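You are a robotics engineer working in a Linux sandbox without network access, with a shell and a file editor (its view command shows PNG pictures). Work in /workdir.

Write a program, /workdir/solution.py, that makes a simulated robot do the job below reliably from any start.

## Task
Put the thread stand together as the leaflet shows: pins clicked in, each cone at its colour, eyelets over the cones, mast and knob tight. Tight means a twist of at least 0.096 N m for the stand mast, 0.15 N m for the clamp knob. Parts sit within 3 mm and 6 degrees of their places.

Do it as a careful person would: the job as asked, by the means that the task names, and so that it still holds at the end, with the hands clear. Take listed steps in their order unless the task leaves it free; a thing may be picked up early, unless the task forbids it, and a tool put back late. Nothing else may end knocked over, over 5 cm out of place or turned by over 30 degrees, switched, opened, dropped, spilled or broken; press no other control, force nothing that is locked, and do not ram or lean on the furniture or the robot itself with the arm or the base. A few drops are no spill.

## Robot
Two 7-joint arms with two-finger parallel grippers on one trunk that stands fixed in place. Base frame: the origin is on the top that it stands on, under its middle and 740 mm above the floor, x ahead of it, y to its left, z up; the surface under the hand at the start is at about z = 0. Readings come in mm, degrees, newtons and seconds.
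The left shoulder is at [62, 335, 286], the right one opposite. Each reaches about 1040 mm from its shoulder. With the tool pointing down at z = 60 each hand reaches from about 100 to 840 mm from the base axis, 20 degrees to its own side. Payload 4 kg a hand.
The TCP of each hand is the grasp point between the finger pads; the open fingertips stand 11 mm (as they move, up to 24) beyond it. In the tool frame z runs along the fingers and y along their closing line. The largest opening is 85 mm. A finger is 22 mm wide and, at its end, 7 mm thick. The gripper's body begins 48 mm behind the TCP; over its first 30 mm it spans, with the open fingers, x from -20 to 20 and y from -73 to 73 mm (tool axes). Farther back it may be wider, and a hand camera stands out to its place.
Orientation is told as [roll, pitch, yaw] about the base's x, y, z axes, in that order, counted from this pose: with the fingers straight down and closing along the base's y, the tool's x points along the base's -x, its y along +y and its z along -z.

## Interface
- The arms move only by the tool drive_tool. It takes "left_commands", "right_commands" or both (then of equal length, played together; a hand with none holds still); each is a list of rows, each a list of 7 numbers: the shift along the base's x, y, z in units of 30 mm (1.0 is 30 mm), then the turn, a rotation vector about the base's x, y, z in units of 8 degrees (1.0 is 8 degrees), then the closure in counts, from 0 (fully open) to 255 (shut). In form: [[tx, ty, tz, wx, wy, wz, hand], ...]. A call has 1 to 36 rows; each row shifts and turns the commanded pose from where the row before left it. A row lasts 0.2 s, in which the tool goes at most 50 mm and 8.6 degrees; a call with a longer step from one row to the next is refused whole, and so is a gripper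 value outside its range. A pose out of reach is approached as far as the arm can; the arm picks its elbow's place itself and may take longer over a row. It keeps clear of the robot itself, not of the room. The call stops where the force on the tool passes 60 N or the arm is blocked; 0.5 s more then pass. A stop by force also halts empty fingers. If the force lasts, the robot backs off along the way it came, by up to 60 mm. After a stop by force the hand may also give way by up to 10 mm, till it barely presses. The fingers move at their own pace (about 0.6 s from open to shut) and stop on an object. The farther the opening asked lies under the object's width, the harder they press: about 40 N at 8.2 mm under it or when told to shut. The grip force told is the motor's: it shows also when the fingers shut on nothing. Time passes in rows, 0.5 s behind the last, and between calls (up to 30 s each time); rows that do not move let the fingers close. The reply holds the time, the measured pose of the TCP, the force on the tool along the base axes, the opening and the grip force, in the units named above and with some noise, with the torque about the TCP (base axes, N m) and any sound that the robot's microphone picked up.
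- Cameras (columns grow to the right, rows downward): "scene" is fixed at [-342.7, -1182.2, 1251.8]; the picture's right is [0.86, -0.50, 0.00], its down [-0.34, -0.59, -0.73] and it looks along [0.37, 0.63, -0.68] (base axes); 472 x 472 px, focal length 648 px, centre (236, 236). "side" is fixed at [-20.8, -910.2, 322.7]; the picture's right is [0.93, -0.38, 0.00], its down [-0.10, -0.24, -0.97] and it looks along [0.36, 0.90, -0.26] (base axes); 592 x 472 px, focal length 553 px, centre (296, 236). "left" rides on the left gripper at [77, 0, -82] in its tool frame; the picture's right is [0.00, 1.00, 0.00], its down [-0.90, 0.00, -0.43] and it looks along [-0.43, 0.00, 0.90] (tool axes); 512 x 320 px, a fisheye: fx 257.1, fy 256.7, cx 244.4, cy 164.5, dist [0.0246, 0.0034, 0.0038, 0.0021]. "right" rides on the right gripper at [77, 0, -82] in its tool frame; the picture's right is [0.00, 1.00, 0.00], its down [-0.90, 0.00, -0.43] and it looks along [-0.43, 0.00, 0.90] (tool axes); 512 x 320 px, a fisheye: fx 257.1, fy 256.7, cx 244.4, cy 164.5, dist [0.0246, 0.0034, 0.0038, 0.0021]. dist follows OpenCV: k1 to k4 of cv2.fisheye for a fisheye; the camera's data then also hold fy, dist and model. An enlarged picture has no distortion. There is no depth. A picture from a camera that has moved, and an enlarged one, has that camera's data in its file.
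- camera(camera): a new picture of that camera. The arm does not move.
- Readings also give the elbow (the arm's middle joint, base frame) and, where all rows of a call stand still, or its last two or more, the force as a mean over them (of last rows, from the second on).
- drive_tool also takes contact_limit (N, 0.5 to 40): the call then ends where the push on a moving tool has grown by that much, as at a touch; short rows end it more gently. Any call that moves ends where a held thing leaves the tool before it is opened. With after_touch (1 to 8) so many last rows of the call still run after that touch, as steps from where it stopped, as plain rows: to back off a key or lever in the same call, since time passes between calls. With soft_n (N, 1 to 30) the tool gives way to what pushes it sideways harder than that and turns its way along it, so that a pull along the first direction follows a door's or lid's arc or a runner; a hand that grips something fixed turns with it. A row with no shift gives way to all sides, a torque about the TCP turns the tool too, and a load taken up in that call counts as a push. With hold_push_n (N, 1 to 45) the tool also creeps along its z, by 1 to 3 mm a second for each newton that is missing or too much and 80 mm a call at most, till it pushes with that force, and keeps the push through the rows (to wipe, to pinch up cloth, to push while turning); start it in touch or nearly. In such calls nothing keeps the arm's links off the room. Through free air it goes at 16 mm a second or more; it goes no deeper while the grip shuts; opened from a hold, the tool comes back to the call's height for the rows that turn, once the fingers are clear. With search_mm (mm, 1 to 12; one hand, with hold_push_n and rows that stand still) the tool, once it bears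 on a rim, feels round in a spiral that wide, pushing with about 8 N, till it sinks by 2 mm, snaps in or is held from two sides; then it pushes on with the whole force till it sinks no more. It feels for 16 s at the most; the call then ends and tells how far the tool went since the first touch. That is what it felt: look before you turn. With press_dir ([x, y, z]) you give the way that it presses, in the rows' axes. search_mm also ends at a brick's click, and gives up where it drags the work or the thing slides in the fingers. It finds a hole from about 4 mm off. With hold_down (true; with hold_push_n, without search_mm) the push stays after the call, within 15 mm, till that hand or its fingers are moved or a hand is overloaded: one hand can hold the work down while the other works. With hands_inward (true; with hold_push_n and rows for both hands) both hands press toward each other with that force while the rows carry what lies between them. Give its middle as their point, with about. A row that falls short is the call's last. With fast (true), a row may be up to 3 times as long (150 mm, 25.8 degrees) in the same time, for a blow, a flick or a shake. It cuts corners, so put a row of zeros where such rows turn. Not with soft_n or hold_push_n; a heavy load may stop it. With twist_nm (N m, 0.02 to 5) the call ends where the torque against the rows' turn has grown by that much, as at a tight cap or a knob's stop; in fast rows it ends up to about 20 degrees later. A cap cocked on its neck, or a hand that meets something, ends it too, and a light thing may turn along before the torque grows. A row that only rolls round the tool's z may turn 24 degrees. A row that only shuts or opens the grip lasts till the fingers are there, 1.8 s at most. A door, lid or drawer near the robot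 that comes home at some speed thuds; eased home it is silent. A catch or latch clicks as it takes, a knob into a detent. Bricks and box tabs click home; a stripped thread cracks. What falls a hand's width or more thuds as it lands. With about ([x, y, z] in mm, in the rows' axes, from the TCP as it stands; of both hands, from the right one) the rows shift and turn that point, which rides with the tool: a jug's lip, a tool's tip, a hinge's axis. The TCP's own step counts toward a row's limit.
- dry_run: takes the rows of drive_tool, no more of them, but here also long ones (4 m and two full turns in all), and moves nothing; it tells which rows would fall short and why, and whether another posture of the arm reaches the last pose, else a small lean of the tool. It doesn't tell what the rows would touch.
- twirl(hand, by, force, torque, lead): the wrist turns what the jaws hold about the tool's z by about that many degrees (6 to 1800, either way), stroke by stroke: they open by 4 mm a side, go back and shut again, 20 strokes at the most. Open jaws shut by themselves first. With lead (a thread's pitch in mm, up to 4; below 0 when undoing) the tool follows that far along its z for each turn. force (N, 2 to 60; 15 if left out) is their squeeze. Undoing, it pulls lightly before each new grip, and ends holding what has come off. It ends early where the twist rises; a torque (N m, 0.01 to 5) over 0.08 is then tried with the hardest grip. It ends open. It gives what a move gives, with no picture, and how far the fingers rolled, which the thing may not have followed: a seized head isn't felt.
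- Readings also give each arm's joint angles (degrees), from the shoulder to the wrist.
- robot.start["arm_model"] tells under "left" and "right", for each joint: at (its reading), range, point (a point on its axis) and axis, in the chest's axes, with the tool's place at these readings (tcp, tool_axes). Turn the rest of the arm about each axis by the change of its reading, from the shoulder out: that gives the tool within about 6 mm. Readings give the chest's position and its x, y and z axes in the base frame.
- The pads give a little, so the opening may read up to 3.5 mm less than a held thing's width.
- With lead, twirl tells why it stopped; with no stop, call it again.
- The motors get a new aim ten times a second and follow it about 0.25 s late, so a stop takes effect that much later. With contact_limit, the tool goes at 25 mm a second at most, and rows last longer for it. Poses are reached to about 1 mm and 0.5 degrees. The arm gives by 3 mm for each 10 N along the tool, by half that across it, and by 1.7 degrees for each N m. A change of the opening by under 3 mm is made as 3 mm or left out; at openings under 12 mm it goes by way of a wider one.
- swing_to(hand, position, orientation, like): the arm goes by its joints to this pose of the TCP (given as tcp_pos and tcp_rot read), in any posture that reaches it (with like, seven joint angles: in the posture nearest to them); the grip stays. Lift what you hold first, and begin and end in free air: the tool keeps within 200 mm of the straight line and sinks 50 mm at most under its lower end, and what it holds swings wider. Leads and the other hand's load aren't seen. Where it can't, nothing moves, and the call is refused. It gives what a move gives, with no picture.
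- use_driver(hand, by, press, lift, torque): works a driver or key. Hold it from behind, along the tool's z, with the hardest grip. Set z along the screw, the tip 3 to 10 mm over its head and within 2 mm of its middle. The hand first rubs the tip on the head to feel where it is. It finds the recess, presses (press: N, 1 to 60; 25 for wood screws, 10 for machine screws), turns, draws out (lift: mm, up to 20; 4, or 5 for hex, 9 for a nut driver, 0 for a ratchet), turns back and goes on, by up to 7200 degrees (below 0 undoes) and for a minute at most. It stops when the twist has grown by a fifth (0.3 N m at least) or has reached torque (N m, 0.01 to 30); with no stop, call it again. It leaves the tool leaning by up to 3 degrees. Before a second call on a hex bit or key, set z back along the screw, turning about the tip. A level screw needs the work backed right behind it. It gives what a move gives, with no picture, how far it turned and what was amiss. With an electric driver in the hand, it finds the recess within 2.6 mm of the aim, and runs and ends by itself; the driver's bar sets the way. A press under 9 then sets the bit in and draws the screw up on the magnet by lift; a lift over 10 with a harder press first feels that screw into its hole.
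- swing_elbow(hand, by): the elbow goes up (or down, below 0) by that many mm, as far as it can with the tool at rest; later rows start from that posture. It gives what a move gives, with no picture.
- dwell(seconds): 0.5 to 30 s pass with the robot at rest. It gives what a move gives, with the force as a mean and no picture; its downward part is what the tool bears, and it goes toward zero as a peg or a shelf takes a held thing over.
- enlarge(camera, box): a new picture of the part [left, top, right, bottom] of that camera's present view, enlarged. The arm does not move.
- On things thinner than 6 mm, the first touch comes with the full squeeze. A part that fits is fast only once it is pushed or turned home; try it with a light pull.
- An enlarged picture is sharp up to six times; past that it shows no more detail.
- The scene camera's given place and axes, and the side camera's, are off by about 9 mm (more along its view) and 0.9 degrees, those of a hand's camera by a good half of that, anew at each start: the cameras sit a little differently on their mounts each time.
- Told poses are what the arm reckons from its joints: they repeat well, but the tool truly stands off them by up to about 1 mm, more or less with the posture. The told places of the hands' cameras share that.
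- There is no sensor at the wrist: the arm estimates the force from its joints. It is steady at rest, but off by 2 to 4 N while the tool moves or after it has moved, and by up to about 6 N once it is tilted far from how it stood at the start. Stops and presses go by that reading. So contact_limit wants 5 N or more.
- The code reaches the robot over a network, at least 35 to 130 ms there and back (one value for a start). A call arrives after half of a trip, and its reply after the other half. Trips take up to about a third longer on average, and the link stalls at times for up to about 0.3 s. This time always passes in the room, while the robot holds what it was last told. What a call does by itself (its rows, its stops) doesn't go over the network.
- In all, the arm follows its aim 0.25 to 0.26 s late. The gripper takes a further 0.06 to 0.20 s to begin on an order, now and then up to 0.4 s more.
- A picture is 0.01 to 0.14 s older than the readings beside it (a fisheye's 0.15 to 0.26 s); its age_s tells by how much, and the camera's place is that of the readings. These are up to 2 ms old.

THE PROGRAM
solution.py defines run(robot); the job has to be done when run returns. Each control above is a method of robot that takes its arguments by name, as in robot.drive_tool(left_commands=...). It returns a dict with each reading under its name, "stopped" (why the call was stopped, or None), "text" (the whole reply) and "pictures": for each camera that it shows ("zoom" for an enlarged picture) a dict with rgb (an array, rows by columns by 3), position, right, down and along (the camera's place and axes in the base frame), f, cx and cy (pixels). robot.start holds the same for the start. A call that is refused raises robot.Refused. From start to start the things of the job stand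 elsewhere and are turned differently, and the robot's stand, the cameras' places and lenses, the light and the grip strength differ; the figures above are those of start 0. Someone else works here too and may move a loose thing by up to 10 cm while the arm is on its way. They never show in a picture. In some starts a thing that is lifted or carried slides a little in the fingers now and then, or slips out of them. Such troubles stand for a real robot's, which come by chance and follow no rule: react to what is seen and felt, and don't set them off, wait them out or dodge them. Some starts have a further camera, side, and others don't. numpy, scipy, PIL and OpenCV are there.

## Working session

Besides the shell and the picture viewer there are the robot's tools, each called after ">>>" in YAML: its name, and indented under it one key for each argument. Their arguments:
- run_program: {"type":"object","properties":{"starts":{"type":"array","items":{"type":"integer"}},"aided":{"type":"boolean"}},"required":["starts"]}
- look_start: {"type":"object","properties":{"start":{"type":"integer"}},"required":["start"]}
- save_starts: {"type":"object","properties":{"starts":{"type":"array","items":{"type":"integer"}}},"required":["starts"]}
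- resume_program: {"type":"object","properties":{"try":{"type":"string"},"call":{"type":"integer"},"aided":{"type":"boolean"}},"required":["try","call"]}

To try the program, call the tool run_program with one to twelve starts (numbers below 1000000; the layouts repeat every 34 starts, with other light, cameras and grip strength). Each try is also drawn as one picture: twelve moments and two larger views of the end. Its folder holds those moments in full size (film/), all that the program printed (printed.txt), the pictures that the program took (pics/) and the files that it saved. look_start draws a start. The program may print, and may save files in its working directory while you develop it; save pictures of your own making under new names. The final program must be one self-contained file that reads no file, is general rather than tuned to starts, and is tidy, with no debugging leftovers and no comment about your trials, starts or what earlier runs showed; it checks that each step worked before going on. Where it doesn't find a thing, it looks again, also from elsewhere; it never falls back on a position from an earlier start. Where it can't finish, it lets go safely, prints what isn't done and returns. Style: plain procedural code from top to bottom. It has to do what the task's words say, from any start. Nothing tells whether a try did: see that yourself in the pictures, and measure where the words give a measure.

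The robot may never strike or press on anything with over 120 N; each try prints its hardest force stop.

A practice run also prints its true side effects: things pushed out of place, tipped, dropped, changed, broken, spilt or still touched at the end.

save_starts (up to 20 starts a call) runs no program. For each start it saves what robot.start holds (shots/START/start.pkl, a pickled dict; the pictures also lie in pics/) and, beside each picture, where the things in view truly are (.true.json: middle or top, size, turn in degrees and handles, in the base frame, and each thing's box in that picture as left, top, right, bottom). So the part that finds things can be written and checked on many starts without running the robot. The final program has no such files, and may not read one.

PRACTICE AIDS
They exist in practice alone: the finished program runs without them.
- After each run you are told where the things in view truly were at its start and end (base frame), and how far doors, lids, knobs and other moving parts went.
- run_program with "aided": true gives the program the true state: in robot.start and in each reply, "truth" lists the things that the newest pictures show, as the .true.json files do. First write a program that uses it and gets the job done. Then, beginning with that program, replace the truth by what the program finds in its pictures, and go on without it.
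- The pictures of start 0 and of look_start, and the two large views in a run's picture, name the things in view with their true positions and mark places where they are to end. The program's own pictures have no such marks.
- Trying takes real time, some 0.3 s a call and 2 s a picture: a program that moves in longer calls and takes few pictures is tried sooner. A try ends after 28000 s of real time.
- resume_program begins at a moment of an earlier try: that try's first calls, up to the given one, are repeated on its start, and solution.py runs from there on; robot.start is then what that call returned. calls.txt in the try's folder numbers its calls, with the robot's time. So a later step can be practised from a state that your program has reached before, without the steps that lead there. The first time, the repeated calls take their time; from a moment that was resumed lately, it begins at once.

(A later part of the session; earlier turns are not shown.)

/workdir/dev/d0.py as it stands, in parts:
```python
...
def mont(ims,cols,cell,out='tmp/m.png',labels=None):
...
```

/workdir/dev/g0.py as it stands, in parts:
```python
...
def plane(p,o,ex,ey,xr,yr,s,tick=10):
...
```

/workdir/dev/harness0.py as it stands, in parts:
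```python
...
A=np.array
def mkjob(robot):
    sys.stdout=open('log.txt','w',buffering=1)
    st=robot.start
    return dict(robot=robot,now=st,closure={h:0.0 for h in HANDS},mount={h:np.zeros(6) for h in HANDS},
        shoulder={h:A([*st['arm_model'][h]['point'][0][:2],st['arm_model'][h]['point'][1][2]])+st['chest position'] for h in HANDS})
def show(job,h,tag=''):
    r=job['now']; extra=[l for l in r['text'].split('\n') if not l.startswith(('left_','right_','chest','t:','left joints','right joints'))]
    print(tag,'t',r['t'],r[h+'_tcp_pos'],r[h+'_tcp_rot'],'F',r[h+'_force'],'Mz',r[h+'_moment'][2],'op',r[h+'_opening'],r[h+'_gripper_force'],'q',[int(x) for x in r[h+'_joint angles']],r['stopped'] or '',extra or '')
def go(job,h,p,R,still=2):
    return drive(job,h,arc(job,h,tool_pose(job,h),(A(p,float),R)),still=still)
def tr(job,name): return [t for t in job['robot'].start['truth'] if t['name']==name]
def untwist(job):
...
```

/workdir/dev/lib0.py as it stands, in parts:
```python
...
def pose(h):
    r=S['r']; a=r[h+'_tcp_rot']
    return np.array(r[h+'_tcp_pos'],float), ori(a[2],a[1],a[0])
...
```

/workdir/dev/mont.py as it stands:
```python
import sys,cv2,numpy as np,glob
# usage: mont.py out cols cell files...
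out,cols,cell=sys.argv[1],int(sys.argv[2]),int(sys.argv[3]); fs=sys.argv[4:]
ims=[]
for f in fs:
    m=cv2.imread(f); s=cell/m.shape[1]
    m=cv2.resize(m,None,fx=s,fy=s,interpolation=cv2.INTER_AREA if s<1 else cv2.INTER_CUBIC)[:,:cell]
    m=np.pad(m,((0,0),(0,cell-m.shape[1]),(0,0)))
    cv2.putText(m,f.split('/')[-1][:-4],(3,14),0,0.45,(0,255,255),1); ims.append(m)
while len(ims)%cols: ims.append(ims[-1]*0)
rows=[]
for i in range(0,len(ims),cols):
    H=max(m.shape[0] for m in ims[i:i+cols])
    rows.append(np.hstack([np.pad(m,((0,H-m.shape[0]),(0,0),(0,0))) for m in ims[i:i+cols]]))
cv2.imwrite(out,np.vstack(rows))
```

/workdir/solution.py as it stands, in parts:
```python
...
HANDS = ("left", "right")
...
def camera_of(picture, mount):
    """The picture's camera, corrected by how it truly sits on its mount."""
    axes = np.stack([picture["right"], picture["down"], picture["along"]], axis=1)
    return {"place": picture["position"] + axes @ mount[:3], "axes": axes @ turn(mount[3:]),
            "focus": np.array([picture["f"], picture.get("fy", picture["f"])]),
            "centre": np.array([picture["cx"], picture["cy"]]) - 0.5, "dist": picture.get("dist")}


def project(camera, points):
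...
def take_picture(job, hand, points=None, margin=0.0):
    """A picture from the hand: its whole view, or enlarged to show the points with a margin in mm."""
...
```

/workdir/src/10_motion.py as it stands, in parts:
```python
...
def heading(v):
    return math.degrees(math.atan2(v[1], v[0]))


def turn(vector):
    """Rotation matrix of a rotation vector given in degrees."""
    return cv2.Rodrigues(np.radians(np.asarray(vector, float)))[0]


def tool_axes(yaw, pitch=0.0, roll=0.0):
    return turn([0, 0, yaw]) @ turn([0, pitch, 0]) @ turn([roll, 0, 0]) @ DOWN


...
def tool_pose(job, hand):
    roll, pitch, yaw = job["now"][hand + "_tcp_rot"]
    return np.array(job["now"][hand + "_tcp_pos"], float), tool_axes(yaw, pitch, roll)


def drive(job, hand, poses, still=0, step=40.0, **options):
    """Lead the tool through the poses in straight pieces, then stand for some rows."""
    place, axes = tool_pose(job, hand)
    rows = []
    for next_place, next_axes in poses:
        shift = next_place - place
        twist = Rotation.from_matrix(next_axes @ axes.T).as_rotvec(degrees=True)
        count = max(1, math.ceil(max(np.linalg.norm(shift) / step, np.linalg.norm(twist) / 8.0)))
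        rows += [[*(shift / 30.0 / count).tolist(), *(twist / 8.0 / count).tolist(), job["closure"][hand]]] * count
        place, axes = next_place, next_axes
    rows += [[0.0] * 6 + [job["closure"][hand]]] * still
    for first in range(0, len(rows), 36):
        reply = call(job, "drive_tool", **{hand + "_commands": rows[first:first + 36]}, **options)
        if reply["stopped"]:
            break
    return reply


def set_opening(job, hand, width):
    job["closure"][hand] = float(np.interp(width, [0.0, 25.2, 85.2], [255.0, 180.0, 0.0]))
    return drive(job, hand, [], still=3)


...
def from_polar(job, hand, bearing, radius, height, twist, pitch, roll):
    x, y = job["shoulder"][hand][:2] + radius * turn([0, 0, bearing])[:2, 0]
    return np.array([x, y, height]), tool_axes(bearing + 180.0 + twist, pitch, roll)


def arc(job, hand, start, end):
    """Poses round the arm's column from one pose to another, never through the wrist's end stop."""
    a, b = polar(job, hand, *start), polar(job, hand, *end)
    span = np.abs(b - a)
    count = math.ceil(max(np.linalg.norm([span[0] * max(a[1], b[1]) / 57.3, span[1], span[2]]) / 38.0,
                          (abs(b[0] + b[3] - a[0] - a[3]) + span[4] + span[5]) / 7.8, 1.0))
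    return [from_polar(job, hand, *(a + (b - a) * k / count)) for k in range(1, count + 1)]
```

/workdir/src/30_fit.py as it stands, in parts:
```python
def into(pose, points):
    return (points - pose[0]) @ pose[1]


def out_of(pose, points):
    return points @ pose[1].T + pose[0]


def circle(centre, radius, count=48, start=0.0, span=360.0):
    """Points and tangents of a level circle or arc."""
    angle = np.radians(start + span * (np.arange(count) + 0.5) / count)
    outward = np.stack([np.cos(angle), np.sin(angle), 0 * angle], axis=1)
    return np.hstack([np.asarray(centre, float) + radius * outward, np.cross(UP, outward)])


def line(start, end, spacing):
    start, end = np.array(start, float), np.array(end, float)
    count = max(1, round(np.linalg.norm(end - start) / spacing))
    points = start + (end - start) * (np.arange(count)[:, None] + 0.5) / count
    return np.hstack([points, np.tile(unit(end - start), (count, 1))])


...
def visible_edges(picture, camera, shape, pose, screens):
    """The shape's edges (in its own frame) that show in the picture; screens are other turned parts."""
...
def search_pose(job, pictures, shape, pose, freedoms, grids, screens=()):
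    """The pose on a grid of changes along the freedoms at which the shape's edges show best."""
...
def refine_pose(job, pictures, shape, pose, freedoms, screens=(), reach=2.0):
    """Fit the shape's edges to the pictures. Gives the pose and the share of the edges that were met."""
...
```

>>> run_program:
  starts: [2]
  aided: true

```text
start 2: the program ran to its end; ended at 155 s after 117 calls; force stops 0; side effects: none; picture: runs/008_start2/film.png
truly, at the start (base frame, mm): stand base middle [335.0, 80.0, 17.0], turned -90.0 degrees; felt pad middle [290.0, -293.0, 5.0], turned -124.0 degrees; cone insert middle [204.0, 188.0, 22.0], turned -39.0 degrees; thread cone middle [366.0, 535.0, 54.0], turned 103.0 degrees; felt pad middle [625.0, -297.0, 5.0], turned 156.0 degrees; cone insert middle [154.0, 277.0, 22.0], turned 62.0 degrees; thread cone middle [366.0, 306.0, 54.0], turned 84.0 degrees; felt pad middle [354.0, -183.0, 5.0], turned -168.0 degrees; cone insert middle [196.0, 123.0, 22.0], turned -46.0 degrees; thread cone middle [163.0, 434.0, 54.0], turned -14.0 degrees; felt pad middle [285.0, -439.0, 5.0], turned -68.0 degrees; cone insert middle [280.0, 294.0, 22.0], turned 51.0 degrees; thread cone middle [476.0, 302.0, 54.0], turned 166.0 degrees; guide bar middle [470.0, 108.0, 5.0], turned -87.0 degrees; spool pin middle [495.0, -110.0, 56.0], turned 0.0 degrees; spool pin middle [495.0, -155.0, 56.0], turned 0.0 degrees
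truly, at the end (base frame, mm): stand base middle [335.0, 80.0, 17.0], turned -90.0 degrees; felt pad middle [290.0, -293.0, 5.0], turned -124.0 degrees; cone insert middle [204.0, 188.0, 22.0], turned -39.0 degrees; thread cone middle [366.0, 535.0, 54.0], turned 103.0 degrees; felt pad middle [625.0, -297.0, 5.0], turned 156.0 degrees; cone insert middle [154.0, 277.0, 22.0], turned 62.0 degrees; thread cone middle [366.0, 306.0, 54.0], turned 84.0 degrees; felt pad middle [354.0, -183.0, 5.0], turned -168.0 degrees; cone insert middle [196.0, 123.0, 22.0], turned -46.0 degrees; thread cone middle [163.0, 434.0, 54.0], turned -14.0 degrees; felt pad middle [285.0, -439.0, 5.0], turned -68.0 degrees; cone insert middle [280.0, 294.0, 22.0], turned 51.0 degrees; thread cone middle [476.0, 302.0, 54.0], turned 166.0 degrees; guide bar middle [470.0, 108.0, 5.0], turned -87.0 degrees; spool pin middle [495.0, -110.0, 56.0], turned 0.0 degrees; spool pin middle [495.0, -155.0, 56.0], turned 0.0 degrees
```

```bash
cd /workdir; d=$(ls -d runs/* | tail -1); cat $d/log.txt
```

```text
start [-0.1, 0.0, -0.2]
steps 0 [0.1, 0.1, 1.6, 1.6, 1.6, 2.4, 2.7, 2.7, 2.7, 2.7, 2.7, 1.4, 1.4, 1.5, 0.5, -0.2]
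steps 1 [0.8, 0.7, 1.3, 1.3, 1.9, 1.9, 2.7, 3.5, 3.5, 2.7, 1.9, 1.9, 1.1, 1.1, 0.6, -0.3]
steps 2 [-0.1, 0.8, 0.7, 1.9, 1.8, 1.8, 2.6, 2.6, 2.6, 2.6, 1.5, 1.6, 1.6, 0.6, 0.7, -0.5]
now [-0.3, 0.0, -0.5]
return from dirs [[0.2, -0.3, 0.0], [0.0, -0.3, -0.1], [-0.3, -0.1, -0.1], [0.0, 0.0, -0.5], [0.1, 0.6, -0.2], [-0.1, 0.0, 0.2], [0.6, 0.1, 0.0], [-0.2, 0.2, 0.1], [-0.7, -0.5, -0.7]]
return from 3mm [[0.2, 0.5, -0.5], [0.3, 0.4, -0.6], [0.4, 0.1, 0.0], [0.3, 0.0, -0.5], [0.2, 0.1, -0.6], [0.3, 0.2, 0.0]]
down 5 [[0.0, 0.3, -4.9], [-0.2, 0.2, -10.2], [-0.2, 0.4, -14.9], [-0.7, -0.1, -20.3], [-0.7, -0.2, -24.9], [-0.5, 0.1, -29.9], [-0.3, 0.2, -35.2], [-0.1, 0.7, -40.0]]
down contact [[-0.1, -0.1, 0.0], [-0.3, 0.0, -10.6], [0.0, 0.6, -20.3], [-0.1, 0.3, -30.8], [-0.1, 0.3, -40.5]]
dwell [[-0.1, 0.3, -40.3], [-0.1, 0.3, -40.3], [-0.1, 0.3, -40.2], [0.0, 0.3, -40.2]]
dither [[0.4, 0.0, -0.2], [0.0, -0.3, 0.0], [0.3, 0.1, -0.4], [0.3, -0.1, 0.0], [0.2, -0.2, -0.1], [-0.2, 0.0, -0.1], [-0.1, -0.2, 0.1], [0.3, -0.1, -0.3], [-0.1, -0.5, -0.3]]
```

```bash
cd /workdir
python3 - <<'E'
s=open('src/10_motion.py').read()
s=s.replace('''    place, axes = tool_pose(job, hand)
    rows = []
''','''    place, axes = aimed_pose(job, hand)
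    rows = []
''')
s=s.replace('''        if reply["stopped"]:
            break
    return reply
''','''        if reply["stopped"]:
            break
    job["aim"][hand] = None if reply["stopped"] or "hold_push_n" in options else (place, axes)
    return reply
''')
s=s.replace('''def drive(job''','''def aimed_pose(job, hand):
    """Where the next rows start from: the last pose asked for, unless the tool has left it."""
    place, axes = tool_pose(job, hand)
    aim = job["aim"][hand]
    if aim is None or np.linalg.norm(aim[0] - place) > 1.5 or np.linalg.norm(aim[1] - axes) > 0.02:
        return place, axes
    return aim


def drive(job''')
open('src/10_motion.py','w').write(s)
s=open('dev/harness0.py').read()
s=s.replace("now=st,","now=st,aim={h:None for h in HANDS},").replace("arc(job,h,tool_pose(job,h)","arc(job,h,aimed_pose(job,h)")
open('dev/harness0.py','w').write(s)
E
cat > src/35_shapes.py <<'E'


def base_edges():
    edges = [line([-152, y, 20], [152, y, 20], 5) for y in (-44, 72)]
    edges += [line([x, -31, 20], [x, 59, 20], 4) for x in (-165, 165)]
    edges += [circle([x, y, 20], 13, 6, start, 90)
              for x, y, start in ((152, 59, 0), (-152, 59, 90), (-152, -31, 180), (152, -31, 270))]
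    for x in SEATS:
        edges += [circle([x, 0, 20], 4.5, 32), line([x - 15, -33, 20], [x + 15, -33, 20], 2)]
        edges += [line([x + side, -34, 20], [x + side, -43, 20], 1.5) for side in (-16, 16)]
    return np.vstack(edges)


def bar_edges():
    """The guide bar's top edges, about the hub's axis."""
    edges = [circle([0, 0, 9.7], 3.4, 32), circle([0, 0, 9.7], 13, 40, -55, 290)]
    for side in (-1, 1):
        edges += [line([7 * side, -36, 9.7], [7 * side, -13, 9.7], 2),
                  line([9 * side, -37.7, 9.7], [128 * side, -37.7, 9.7], 5),
                  line([0, -47.8, 9.7], [28 * side, -47.8, 9.7], 4),
                  line([52 * side, -47.8, 9.7], [108 * side, -47.8, 9.7], 5)]
    for x in SEATS:
        edges += [circle([x, -56, 8], 8.5, 28, 120, 300), circle([x, -56, 8], 3.5, 20)]
    return np.vstack(edges)


SEATS = (-120.0, -40.0, 40.0, 120.0)
SHAPES = {
    "base": {"edges": base_edges()},
    "bar": {"edges": bar_edges()},
    "stud": {"profile": [(4, 0), (4, 13), (3, 14)], "rings": []},
    "pin": {"profile": [(3, 0), (4, 1), (4, 99), (3, 100)], "rings": [(3, 100)]},
    "pad": {"profile": [(28.9, 0), (28.9, 8), (27.9, 9)], "rings": [(4.5, 9)]},
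    "insert": {"profile": [(17, 0), (17, 12), (12.5, 40), (9, 44)], "rings": [(4.5, 44)]},
    "cone": {"profile": [(27, 0), (27.3, 8), (20.4, 92), (12.4, 98.5), (11.8, 108)], "rings": [(11.8, 108), (7.4, 108)]},
    "mast": {"profile": [(8, 0), (8, 160), (8.35, 160.1), (8.35, 196), (8, 196.1), (8, 200), (3, 200.1), (3, 221), (2.3, 222)],
             "rings": [(8.35, 160.1), (8.35, 196), (8, 200)]},
    "knob": {"profile": [(13, 0), (13, 16.5)], "rings": []},
}
ON_TABLE = np.eye(6)[[0, 1]]
TURNING_ON_TABLE = np.eye(6)[[0, 1, 5]]
E
cat > dev/harness1.py <<'E'
def mk2(robot):
    job=mkjob(robot); job['mount']={'left':A([-3.065,0.146,-20.737,0.498,0.255,0.127]),'right':A([-1.049,0.29,-4.728,-0.599,0.089,-0.215])}
    for h in HANDS: job['closure'][h]=float(np.interp(robot.start[h+'_opening'],[0,25.2,85.2],[255,180,0]))
    np.set_printoptions(suppress=True,precision=2,linewidth=200)
    return job
N=[0]
def dump(job,pic,shape,pose,tag,screens=()):
    cam=camera_of(pic,job['mount'][pic['hand']]); e=visible_edges(pic,cam,shape,pose,screens); im=pic['rgb'].copy()
    for u,v in project(cam,out_of(pose,e[:,:3])): cv2.circle(im,(int(round(u*8)),int(round(v*8))),6,(0,255,0),-1,cv2.LINE_AA,3)
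    N[0]+=1; cv2.imwrite(f'o{N[0]:03d}_{tag}.jpg',im[...,::-1])
def up(x,y,z=0,yaw=0): return (A([x,y,z],float),turn([0,0,yaw]))
def find(job,h,kind,pose,rng=4,screens=(),zs=None,shape=None):
    sh=shape or SHAPES[kind]
    if 'profile' in sh:
        P=A(sh['profile'],float); pts=out_of(pose,A([[0,0,z] for z in (zs or (P[0,1],P[-1,1]))])); m=P[:,0].max()+rng+8
    else: pts=out_of(pose,sh['edges'][:,:3]); m=15
    pic=take_picture(job,h,pts,m); fr=ON_TABLE if 'profile' in sh else TURNING_ON_TABLE
    g=np.linspace(-rng,rng,21); p2=search_pose(job,[pic],sh,pose,fr,[g,g]+([np.linspace(-2,2,9)] if len(fr)==3 else []),screens)
    p2,s=refine_pose(job,[pic],sh,p2,fr,screens,1.0); print('find',kind,p2[0],round(heading(p2[1][:,0]),2),'d',p2[0]-pose[0],'share',round(s,2)); dump(job,pic,sh,p2,kind,screens)
    return p2
def inhand(job,h,kind,rel,free=(0,2,4)):
    sh=SHAPES[kind]; T=tool_pose(job,h); pose=(out_of(T,rel[0]),T[1]@rel[1])
    if 'profile' in sh: P=A(sh['profile'],float); pts=out_of(pose,A([[0,0,0],[0,0,P[-1,1]]])); m=P[:,0].max()+8
    else: pts=out_of(pose,sh['edges'][:,:3]); m=15
    pic=take_picture(job,h,pts,m); T=pic['tool']; x,y,z=T[1].T; o=np.zeros(3)
    fr=A([np.r_[x,o],np.r_[y,o],np.r_[z,o],np.r_[np.cross(x,pose[0]-T[0])*np.pi/180,x],np.r_[np.cross(y,pose[0]-T[0])*np.pi/180,y]])
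    p2,s=refine_pose(job,[pic],sh,pose,fr,(),1.5); r2=(into(T,p2[0]),T[1].T@p2[1])
    print('inhand',kind,'prior',rel[0],rel[1][:,2],'fit',r2[0],'tilt',np.degrees(r2[1][:2,2]),'share',round(s,2)); dump(job,pic,sh,p2,'held_'+kind)
    return r2
def lin(job,h,p=None,dz=0,still=0,R=None,**k):
    a=aimed_pose(job,h); p=a[0]+[0,0,dz] if p is None else A(p,float)
    r=drive(job,h,[(p,a[1] if R is None else R)],still=still,**k); return r
def relative(job,h,pose):
    T=tool_pose(job,h); return (into(T,pose[0]),T[1].T@pose[1])
E
cat > dev/e6.py <<'E'
def run(robot):
    job=mk2(robot); untwist(job); h='right'; D=[]
    go(job,'left',[430,230,330],tool_axes(-90,-45)); show(job,'left')
    for yaw,w in ((180,85),(270,85),(270,25),(90,25)):
        go(job,h,[420,-100,200],tool_axes(yaw)); set_opening(job,h,w); D.append((take_picture(job,'left',A([420,-100,290.]),140),tool_pose(job,h)))
    pickle.dump(D,open('grip.pkl','wb'))
    go(job,'left',*from_polar(job,'left',10,300,450,0,0,0))
    R=tool_axes(270); go(job,h,[420,-100,230],tool_axes(180)); go(job,h,[495,-110,190],R); set_opening(job,h,40)
    top=dict(edges=circle([0,0,100],3,32))
    pin=find(job,h,'pin',up(495,-109.3,6),3,zs=(70,100))
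    set_opening(job,h,25)
    lin(job,h,pin[0]+[0,0,88]); show(job,h,'at pin')
    set_opening(job,h,0); show(job,h,'closed'); rel=relative(job,h,pin)
    lin(job,h,dz=40,step=10); show(job,h,'lift'); lin(job,h,dz=40)
    go(job,h,[321,-40,175],tool_axes(230)); show(job,h)
    base=find(job,h,'base',up(320.5,81,0,-90),3)
    r2=inhand(job,h,'pin',rel)
    hole=out_of(base,A([120,0,20.])); R=aimed_pose(job,h)[1]
    lin(job,h,hole+[0,0,25]-R@rel[0],still=2); r2=inhand(job,h,'pin',rel)
    lin(job,h,hole+[0,0,3]-R@rel[0],still=2); show(job,h,'above')
    take_picture(job,h,hole,25)
    lin(job,h,dz=-20,step=2,contact_limit=8); show(job,h,'down'); print('tip z',out_of(tool_pose(job,h),rel[0]))
    for f in (10,20,30,40):
        drive(job,h,[],still=8,hold_push_n=f); show(job,h,f'push {f}'); print('tip z',out_of(tool_pose(job,h),rel[0]))
    r2=inhand(job,h,'pin',rel)
    lin(job,h,dz=9,step=3); show(job,h,'relax')
    set_opening(job,h,25); lin(job,h,dz=90,still=2)
    p=take_picture(job,h,hole+A([[0,0,0],[0,0,90]]),20)
    ps=search_pose(job,[p],SHAPES['pin'],up(hole[0],hole[1],6),np.eye(6)[[2]],[np.arange(-6,14,0.3)]); print('pin z',ps[0]); dump(job,p,SHAPES['pin'],ps,'seated')
E
cat src/*.py dev/harness0.py dev/harness1.py dev/e6.py > solution.py
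```

```text
(no output)
```

>>> run_program:
  starts: [2]
  aided: true

```text
start 2: the program ran to its end; ended at 82 s after 48 calls; force stops 0; side effects: none; picture: runs/009_start2/film.png
truly, at the start (base frame, mm): stand base middle [335.0, 80.0, 17.0], turned -90.0 degrees; felt pad middle [290.0, -293.0, 5.0], turned -124.0 degrees; cone insert middle [204.0, 188.0, 22.0], turned -39.0 degrees; thread cone middle [366.0, 535.0, 54.0], turned 103.0 degrees; felt pad middle [625.0, -297.0, 5.0], turned 156.0 degrees; cone insert middle [154.0, 277.0, 22.0], turned 62.0 degrees; thread cone middle [366.0, 306.0, 54.0], turned 84.0 degrees; felt pad middle [354.0, -183.0, 5.0], turned -168.0 degrees; cone insert middle [196.0, 123.0, 22.0], turned -46.0 degrees; thread cone middle [163.0, 434.0, 54.0], turned -14.0 degrees; felt pad middle [285.0, -439.0, 5.0], turned -68.0 degrees; cone insert middle [280.0, 294.0, 22.0], turned 51.0 degrees; thread cone middle [476.0, 302.0, 54.0], turned 166.0 degrees; guide bar middle [470.0, 108.0, 5.0], turned -87.0 degrees; spool pin middle [495.0, -110.0, 56.0], turned 0.0 degrees; spool pin middle [495.0, -155.0, 56.0], turned 0.0 degrees
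truly, at the end (base frame, mm): stand base middle [335.0, 80.0, 17.0], turned -90.0 degrees; felt pad middle [290.0, -293.0, 5.0], turned -124.0 degrees; cone insert middle [204.0, 188.0, 22.0], turned -39.0 degrees; thread cone middle [366.0, 535.0, 54.0], turned 103.0 degrees; felt pad middle [625.0, -297.0, 5.0], turned 156.0 degrees; cone insert middle [154.0, 277.0, 22.0], turned 62.0 degrees; thread cone middle [366.0, 306.0, 54.0], turned 84.0 degrees; felt pad middle [354.0, -183.0, 5.0], turned -168.0 degrees; cone insert middle [196.0, 123.0, 22.0], turned -46.0 degrees; thread cone middle [163.0, 434.0, 54.0], turned -14.0 degrees; felt pad middle [285.0, -439.0, 5.0], turned -68.0 degrees; cone insert middle [280.0, 294.0, 22.0], turned 51.0 degrees; thread cone middle [476.0, 302.0, 54.0], turned 166.0 degrees; guide bar middle [470.0, 108.0, 5.0], turned -87.0 degrees; spool pin middle [321.0, -40.0, 55.0], turned -40.0 degrees; spool pin middle [495.0, -155.0, 56.0], turned 0.0 degrees
```

```bash
cd /workdir; d=$(ls -d runs/* | tail -1); tail -n +7 $d/log.txt | sed 's/ q \[[^]]*\]//' | cut -c1-330;  python3 dev/mont.py tmp/m.png 4 400 $d/o*.jpg $(ls $d/pics/*zoom.png | tail -3 | head -1); cat $d/calls.txt | tail -1
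```

```text
 t 22.1 [429.5, 230.9, 331.2] [-0.1, -45.1, -89.8] F [-2.4, -2.0, -1.1] Mz 0.4 op 85.2 0.0  
find pin [ 494.78 -108.71    6.  ] 0.0 d [-0.22  0.59  0.  ] share 0.66
at pin t 57.0 [494.1, -108.7, 93.2] [0.0, -0.2, -90.1] F [-1.1, 0.5, 1.8] Mz 0.12 op 24.8 0.2  
closed t 58.6 [494.1, -108.7, 94.1] [0.1, -0.2, -90.1] F [-0.5, 0.8, 1.3] Mz 0.01 op 8.1 27.0  
lift t 59.9 [494.7, -108.9, 133.9] [0.1, -0.2, -90.1] F [-1.5, 0.9, 1.2] Mz -0.11 op 8.1 26.6  
 t 63.0 [320.4, -40.3, 175.4] [0.1, 0.0, -129.7] F [0.2, -1.1, 0.2] Mz -0.03 op 8.1 26.7  
find base [320.96  80.31   0.  ] -89.99 d [ 0.46 -0.69  0.  ] share 0.95
inhand pin prior [ 0.3   0.53 88.1 ] [-0.  0. -1.] fit [-1.04 -0.41 91.13] tilt [-0.96  0.18] share 0.63
inhand pin prior [ 0.3   0.53 88.1 ] [-0.  0. -1.] fit [-0.46 -0.32 88.5 ] tilt [ 0.   -0.19] share 0.76
above t 66.0 [319.5, -39.9, 111.1] [0.1, 0.0, -129.6] F [-1.7, 0.4, 0.2] Mz -0.1 op 8.1 26.7  
down t 68.6 [320.0, -39.8, 96.4] [0.2, -0.1, -129.6] F [0.0, 0.5, -3.0] Mz -0.02 op 8.1 27.3 stopped in row 10 (right hand): the force on the tool changed by as much as was asked; the commanded pose now lies on the row's line, as far along as the tool got ["stopped in row 10 (right hand): the force on the tool changed by as much
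tip z [320.74 -40.22   8.3 ]
push 10 t 70.8 [320.7, -38.9, 93.2] [0.2, 0.1, -129.7] F [-1.0, -0.9, 9.7] Mz -0.05 op 8.1 26.8  ['heard: snap']
tip z [321.63 -39.09   5.1 ]
push 20 t 72.9 [322.2, -37.7, 91.0] [0.2, 0.5, -129.7] F [-1.7, -0.7, 18.9] Mz -0.12 op 8.1 26.7  
tip z [323.53 -37.41   2.91]
push 30 t 75.1 [322.5, -37.6, 65.9] [0.2, 0.5, -129.7] F [-0.5, -0.6, 17.1] Mz -0.14 op 8.1 26.3  
tip z [323.83 -37.31 -22.19]
push 40 t 77.2 [322.6, -37.2, 56.8] [0.3, 0.6, -129.6] F [-3.3, -3.8, 40.3] Mz -0.03 op 8.1 26.5  
tip z [324.14 -36.89 -31.29]
inhand pin prior [ 0.3   0.53 88.1 ] [-0.  0. -1.] fit [ 0.02 -0.1  89.17] tilt [-0.6   0.52] share 0.08
relax t 78.5 [322.5, -37.2, 57.0] [0.3, 0.7, -129.6] F [-0.2, 0.2, 20.4] Mz -0.05 op 8.1 27.3  
pin z [320.98 -39.69   3.  ]
48 82.1 s enlarge
```

View /workdir/tmp/m.png

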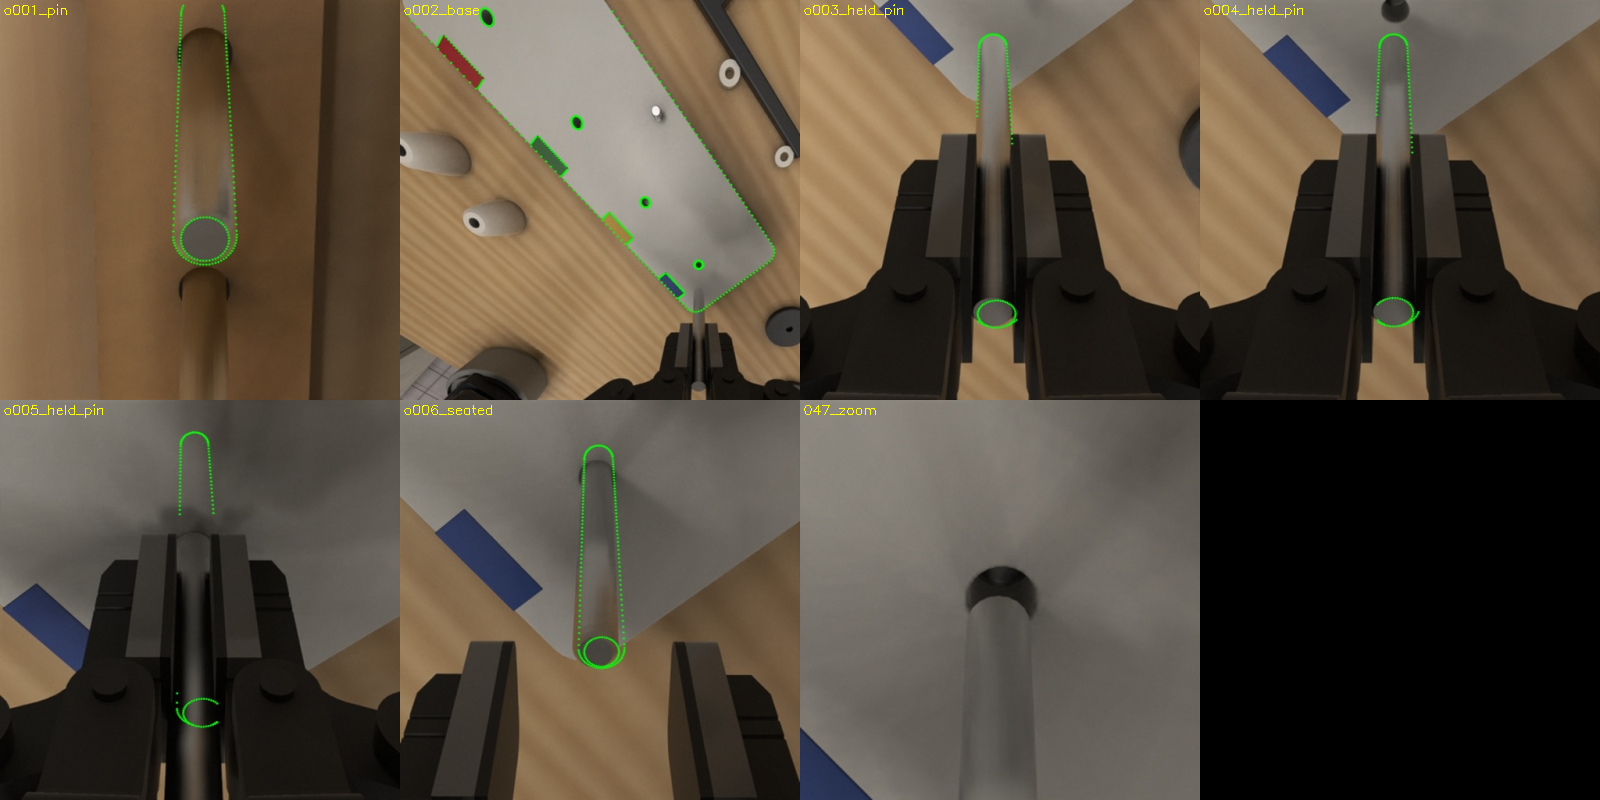

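```bash
cd /workdir
python3 - <<'E'
exec(open('dev/g0.py').read())
G=pickle.load(open('runs/009_start2/grip.pkl','rb'))
O=[]
for k,(p,T) in enumerate(G):
    ex=T[1][:,0] if k==0 else T[1][:,1]
    im=plane(p,T[0],ex,-T[1][:,2],(-110,110),(-30,190),2.1); O.append((255*(im/255)**0.7).astype(np.uint8))
    print(into(T,camera_of(p,job['mount']['left'])['place']))
mont(O,4,462)
E
```

```text
[   8.68 -455.81 -138.36]
[ 455.52    6.14 -138.92]
[ 455.52    6.14 -138.92]
[-456.06   -6.13 -138.33]
```

View /workdir/tmp/m.png

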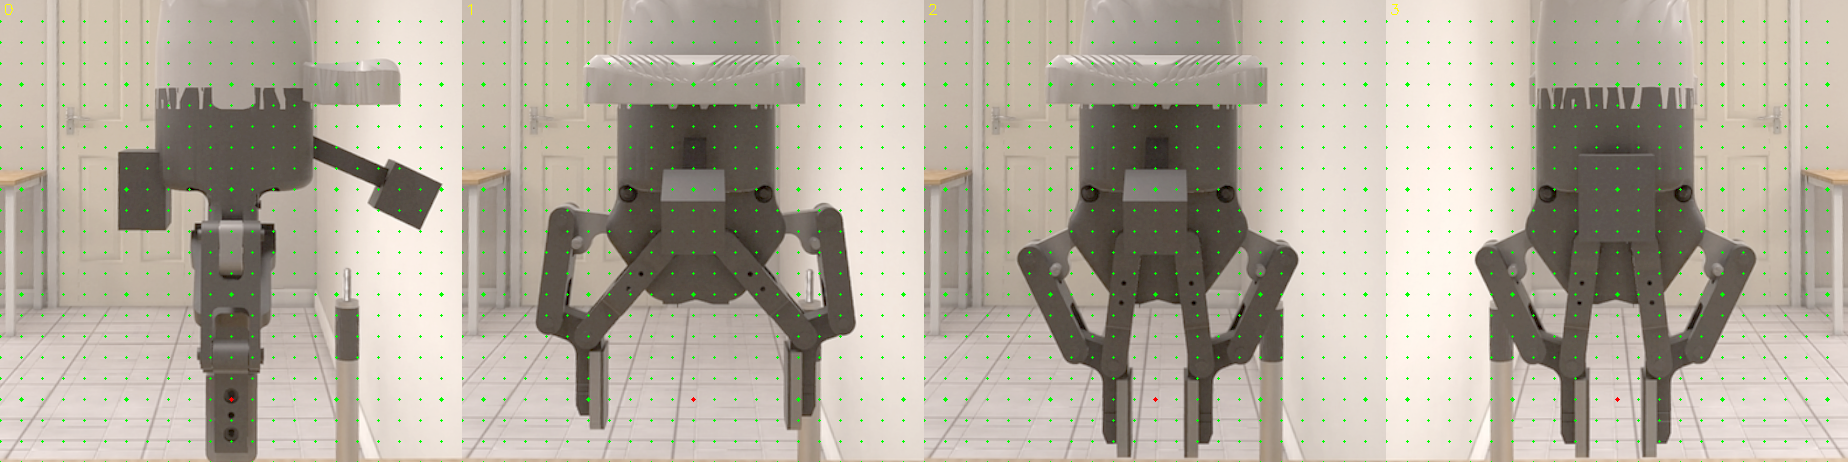

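```bash
cd /workdir
cat > dev/e7.py <<'E'
def run(robot):
    job=mk2(robot); h='right'; base=up(320.96,80.31,0,-90)
    lin(job,h,dz=30); go(job,h,[354,-183,95],tool_axes(200)); set_opening(job,h,76)
    pad=find(job,h,'pad',up(354,-183),4)
    lin(job,h,pad[0]+[0,0,20.8]); show(job,h,'at pad'); set_opening(job,h,0); show(job,h,'closed'); rel=relative(job,h,pad)
    lin(job,h,dz=30,step=10); show(job,h,'lift'); r2=inhand(job,h,'pad',rel); lin(job,h,dz=130)
    hole=out_of(base,A([120,0,20.]))
    go(job,h,hole+[0,0,190],tool_axes(230))
    pinp=up(hole[0],hole[1],5)
    base=find(job,h,'base',base,3,screens=[(SHAPES['pin'],pinp),(SHAPES['pad'],(out_of(tool_pose(job,h),r2[0]),np.eye(3)))]); hole=out_of(base,A([120,0,20.]))
    r2=inhand(job,h,'pad',r2); R=aimed_pose(job,h)[1]
    lin(job,h,hole+[0,0,89]-R@r2[0],still=2); show(job,h,'above')
    lin(job,h,dz=-18,step=2,contact_limit=6); show(job,h,'down')
    lin(job,h,[*aimed_pose(job,h)[0][:2],62],step=5,contact_limit=8); show(job,h,'down2')
    set_opening(job,h,70); show(job,h,'rel'); lin(job,h,dz=100,still=2)
    p=take_picture(job,h,hole,45); ps=search_pose(job,[p],SHAPES['pad'],up(hole[0],hole[1],20),np.eye(6)[[2]],[np.arange(-4,30,0.3)]); print('pad z',ps[0]); dump(job,p,SHAPES['pad'],ps,'seated')
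    go(job,h,[300,-250,300],tool_axes(200)); go(job,h,*from_polar(job,h,0,300,450,0,0,0))
    h='left'; go(job,h,[280,294,300],tool_axes(100)); go(job,h,[280,294,140],tool_axes(100)); set_opening(job,h,55)
    ins=find(job,h,'insert',up(280,295),4)
    lin(job,h,ins[0]+[0,0,27]); show(job,h,'at ins'); set_opening(job,h,0); show(job,h,'closed'); rel=relative(job,h,ins)
    lin(job,h,dz=30,step=10); show(job,h,'lift'); r2=inhand(job,h,'insert',rel); lin(job,h,dz=130)
    go(job,h,hole+[0,0,190],tool_axes(90))
    sc=[(SHAPES['pin'],pinp),(SHAPES['pad'],up(hole[0],hole[1],20))]
    base=find(job,h,'base',base,3,screens=sc+[(SHAPES['insert'],(out_of(tool_pose(job,h),r2[0]),np.eye(3)))]); hole=out_of(base,A([120,0,20.]))
    r2=inhand(job,h,'insert',r2); R=aimed_pose(job,h)[1]
    lin(job,h,hole+[0,0,89]-R@r2[0],still=2); show(job,h,'above')
    lin(job,h,dz=-18,step=2,contact_limit=6); show(job,h,'down')
    lin(job,h,[*aimed_pose(job,h)[0][:2],60],step=5,contact_limit=8); show(job,h,'down2')
    set_opening(job,h,50); show(job,h,'rel'); lin(job,h,dz=120,still=2)
    p=take_picture(job,h,hole+[0,0,30],45); ps=search_pose(job,[p],SHAPES['insert'],up(hole[0],hole[1],29),np.eye(6)[[2]],[np.arange(-4,30,0.3)]); print('ins z',ps[0]); dump(job,p,SHAPES['insert'],ps,'seated')
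    go(job,h,[476,302,200],tool_axes(90)); set_opening(job,h,66)
    cone=find(job,h,'cone',up(476,303),4)
    lin(job,h,cone[0]+[0,0,98]); show(job,h,'at cone'); set_opening(job,h,0); show(job,h,'closed'); rel=relative(job,h,cone)
    lin(job,h,dz=30,step=10); show(job,h,'lift'); r2=inhand(job,h,'cone',rel); lin(job,h,dz=110)
    go(job,h,hole+[0,0,220],tool_axes(90)); r2=inhand(job,h,'cone',r2); R=aimed_pose(job,h)[1]; take_picture(job,h)
    lin(job,h,hole+[0,0,89]-R@r2[0],still=2); show(job,h,'above')
    lin(job,h,dz=-90,step=4,contact_limit=8); show(job,h,'down'); print('cone z',out_of(tool_pose(job,h),r2[0]))
    set_opening(job,h,60); show(job,h,'rel'); lin(job,h,dz=90,still=2)
    p=take_picture(job,h,hole+[0,0,60],65); ps=search_pose(job,[p],SHAPES['cone'],up(hole[0],hole[1],29),np.eye(6)[[2]],[np.arange(-4,30,0.3)]); print('cone z',ps[0]); dump(job,p,SHAPES['cone'],ps,'seated')
    go(job,h,*from_polar(job,h,10,300,450,0,0,0))
E
cat src/*.py dev/harness0.py dev/harness1.py dev/e7.py > solution.py
```

```text
(no output)
```

>>> resume_program:
  try: "009_start2"
  call: 48
  aided: true

```text
start 2: the program crashed; ended at 86 s after 3 calls; force stops 0; side effects: none; picture: runs/010_start2/film.png
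truly, at the start (base frame, mm): stand base middle [335.0, 80.0, 17.0], turned -90.0 degrees; felt pad middle [290.0, -293.0, 5.0], turned -124.0 degrees; cone insert middle [204.0, 188.0, 22.0], turned -39.0 degrees; thread cone middle [366.0, 535.0, 54.0], turned 103.0 degrees; felt pad middle [625.0, -297.0, 5.0], turned 156.0 degrees; cone insert middle [154.0, 277.0, 22.0], turned 62.0 degrees; thread cone middle [366.0, 306.0, 54.0], turned 84.0 degrees; felt pad middle [354.0, -183.0, 5.0], turned -168.0 degrees; cone insert middle [196.0, 123.0, 22.0], turned -46.0 degrees; thread cone middle [163.0, 434.0, 54.0], turned -14.0 degrees; felt pad middle [285.0, -439.0, 5.0], turned -68.0 degrees; cone insert middle [280.0, 294.0, 22.0], turned 51.0 degrees; thread cone middle [476.0, 302.0, 54.0], turned 166.0 degrees; guide bar middle [470.0, 108.0, 5.0], turned -87.0 degrees; spool pin middle [495.0, -110.0, 56.0], turned 0.0 degrees; spool pin middle [495.0, -155.0, 56.0], turned 0.0 degrees
truly, at the end (base frame, mm): stand base middle [335.0, 80.0, 17.0], turned -90.0 degrees; felt pad middle [290.0, -293.0, 5.0], turned -124.0 degrees; cone insert middle [204.0, 188.0, 22.0], turned -39.0 degrees; thread cone middle [366.0, 535.0, 54.0], turned 103.0 degrees; felt pad middle [625.0, -297.0, 5.0], turned 156.0 degrees; cone insert middle [154.0, 277.0, 22.0], turned 62.0 degrees; thread cone middle [366.0, 306.0, 54.0], turned 84.0 degrees; felt pad middle [354.0, -183.0, 5.0], turned -168.0 degrees; cone insert middle [196.0, 123.0, 22.0], turned -46.0 degrees; thread cone middle [163.0, 434.0, 54.0], turned -14.0 degrees; felt pad middle [285.0, -439.0, 5.0], turned -68.0 degrees; cone insert middle [280.0, 294.0, 22.0], turned 51.0 degrees; thread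 cone middle [476.0, 302.0, 54.0], turned 166.0 degrees; guide bar middle [470.0, 108.0, 5.0], turned -87.0 degrees; spool pin middle [321.0, -40.0, 55.0], turned -40.0 degrees; spool pin middle [495.0, -155.0, 56.0], turned 0.0 degrees
Traceback (most recent call last):
  File "solution.py", line 425, in run
    pad=find(job,h,'pad',up(354,-183),4)
  File "solution.py", line 404, in find
    pic=take_picture(job,h,pts,m); fr=ON_TABLE if 'profile' in sh else TURNING_ON_TABLE
  File "solution.py", line 138, in take_picture
    camera = hand_camera(job, hand)
  File "solution.py", line 129, in hand_camera
    camera = camera_of(start["pictures"][hand], job["mount"][hand])
                       ~~~~~~~~~~~~~~~~~^^^^^^
KeyError: 'right'
```

```bash
cd /workdir; d=$(ls -d runs/* | tail -1); cat $d/log.txt | sed 's/ q \[[^]]*\]//' | cut -c1-230;  python3 dev/mont.py tmp/m.png 5 380 $d/o*.jpg; cat $d/calls.txt | tail -1
```

```text
51 86.3 s drive_tool[ WARN:0@0.008] global loadsave.cpp:275 findDecoder imread_('runs/010_start2/o*.jpg'): can't open/read file: check file path/integrity
Traceback (most recent call last):
  File "/workdir/dev/mont.py", line 6, in <module>
    m=cv2.imread(f); s=cell/m.shape[1]
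                            ^^^^^^^
AttributeError: 'NoneType' object has no attribute 'shape'
```

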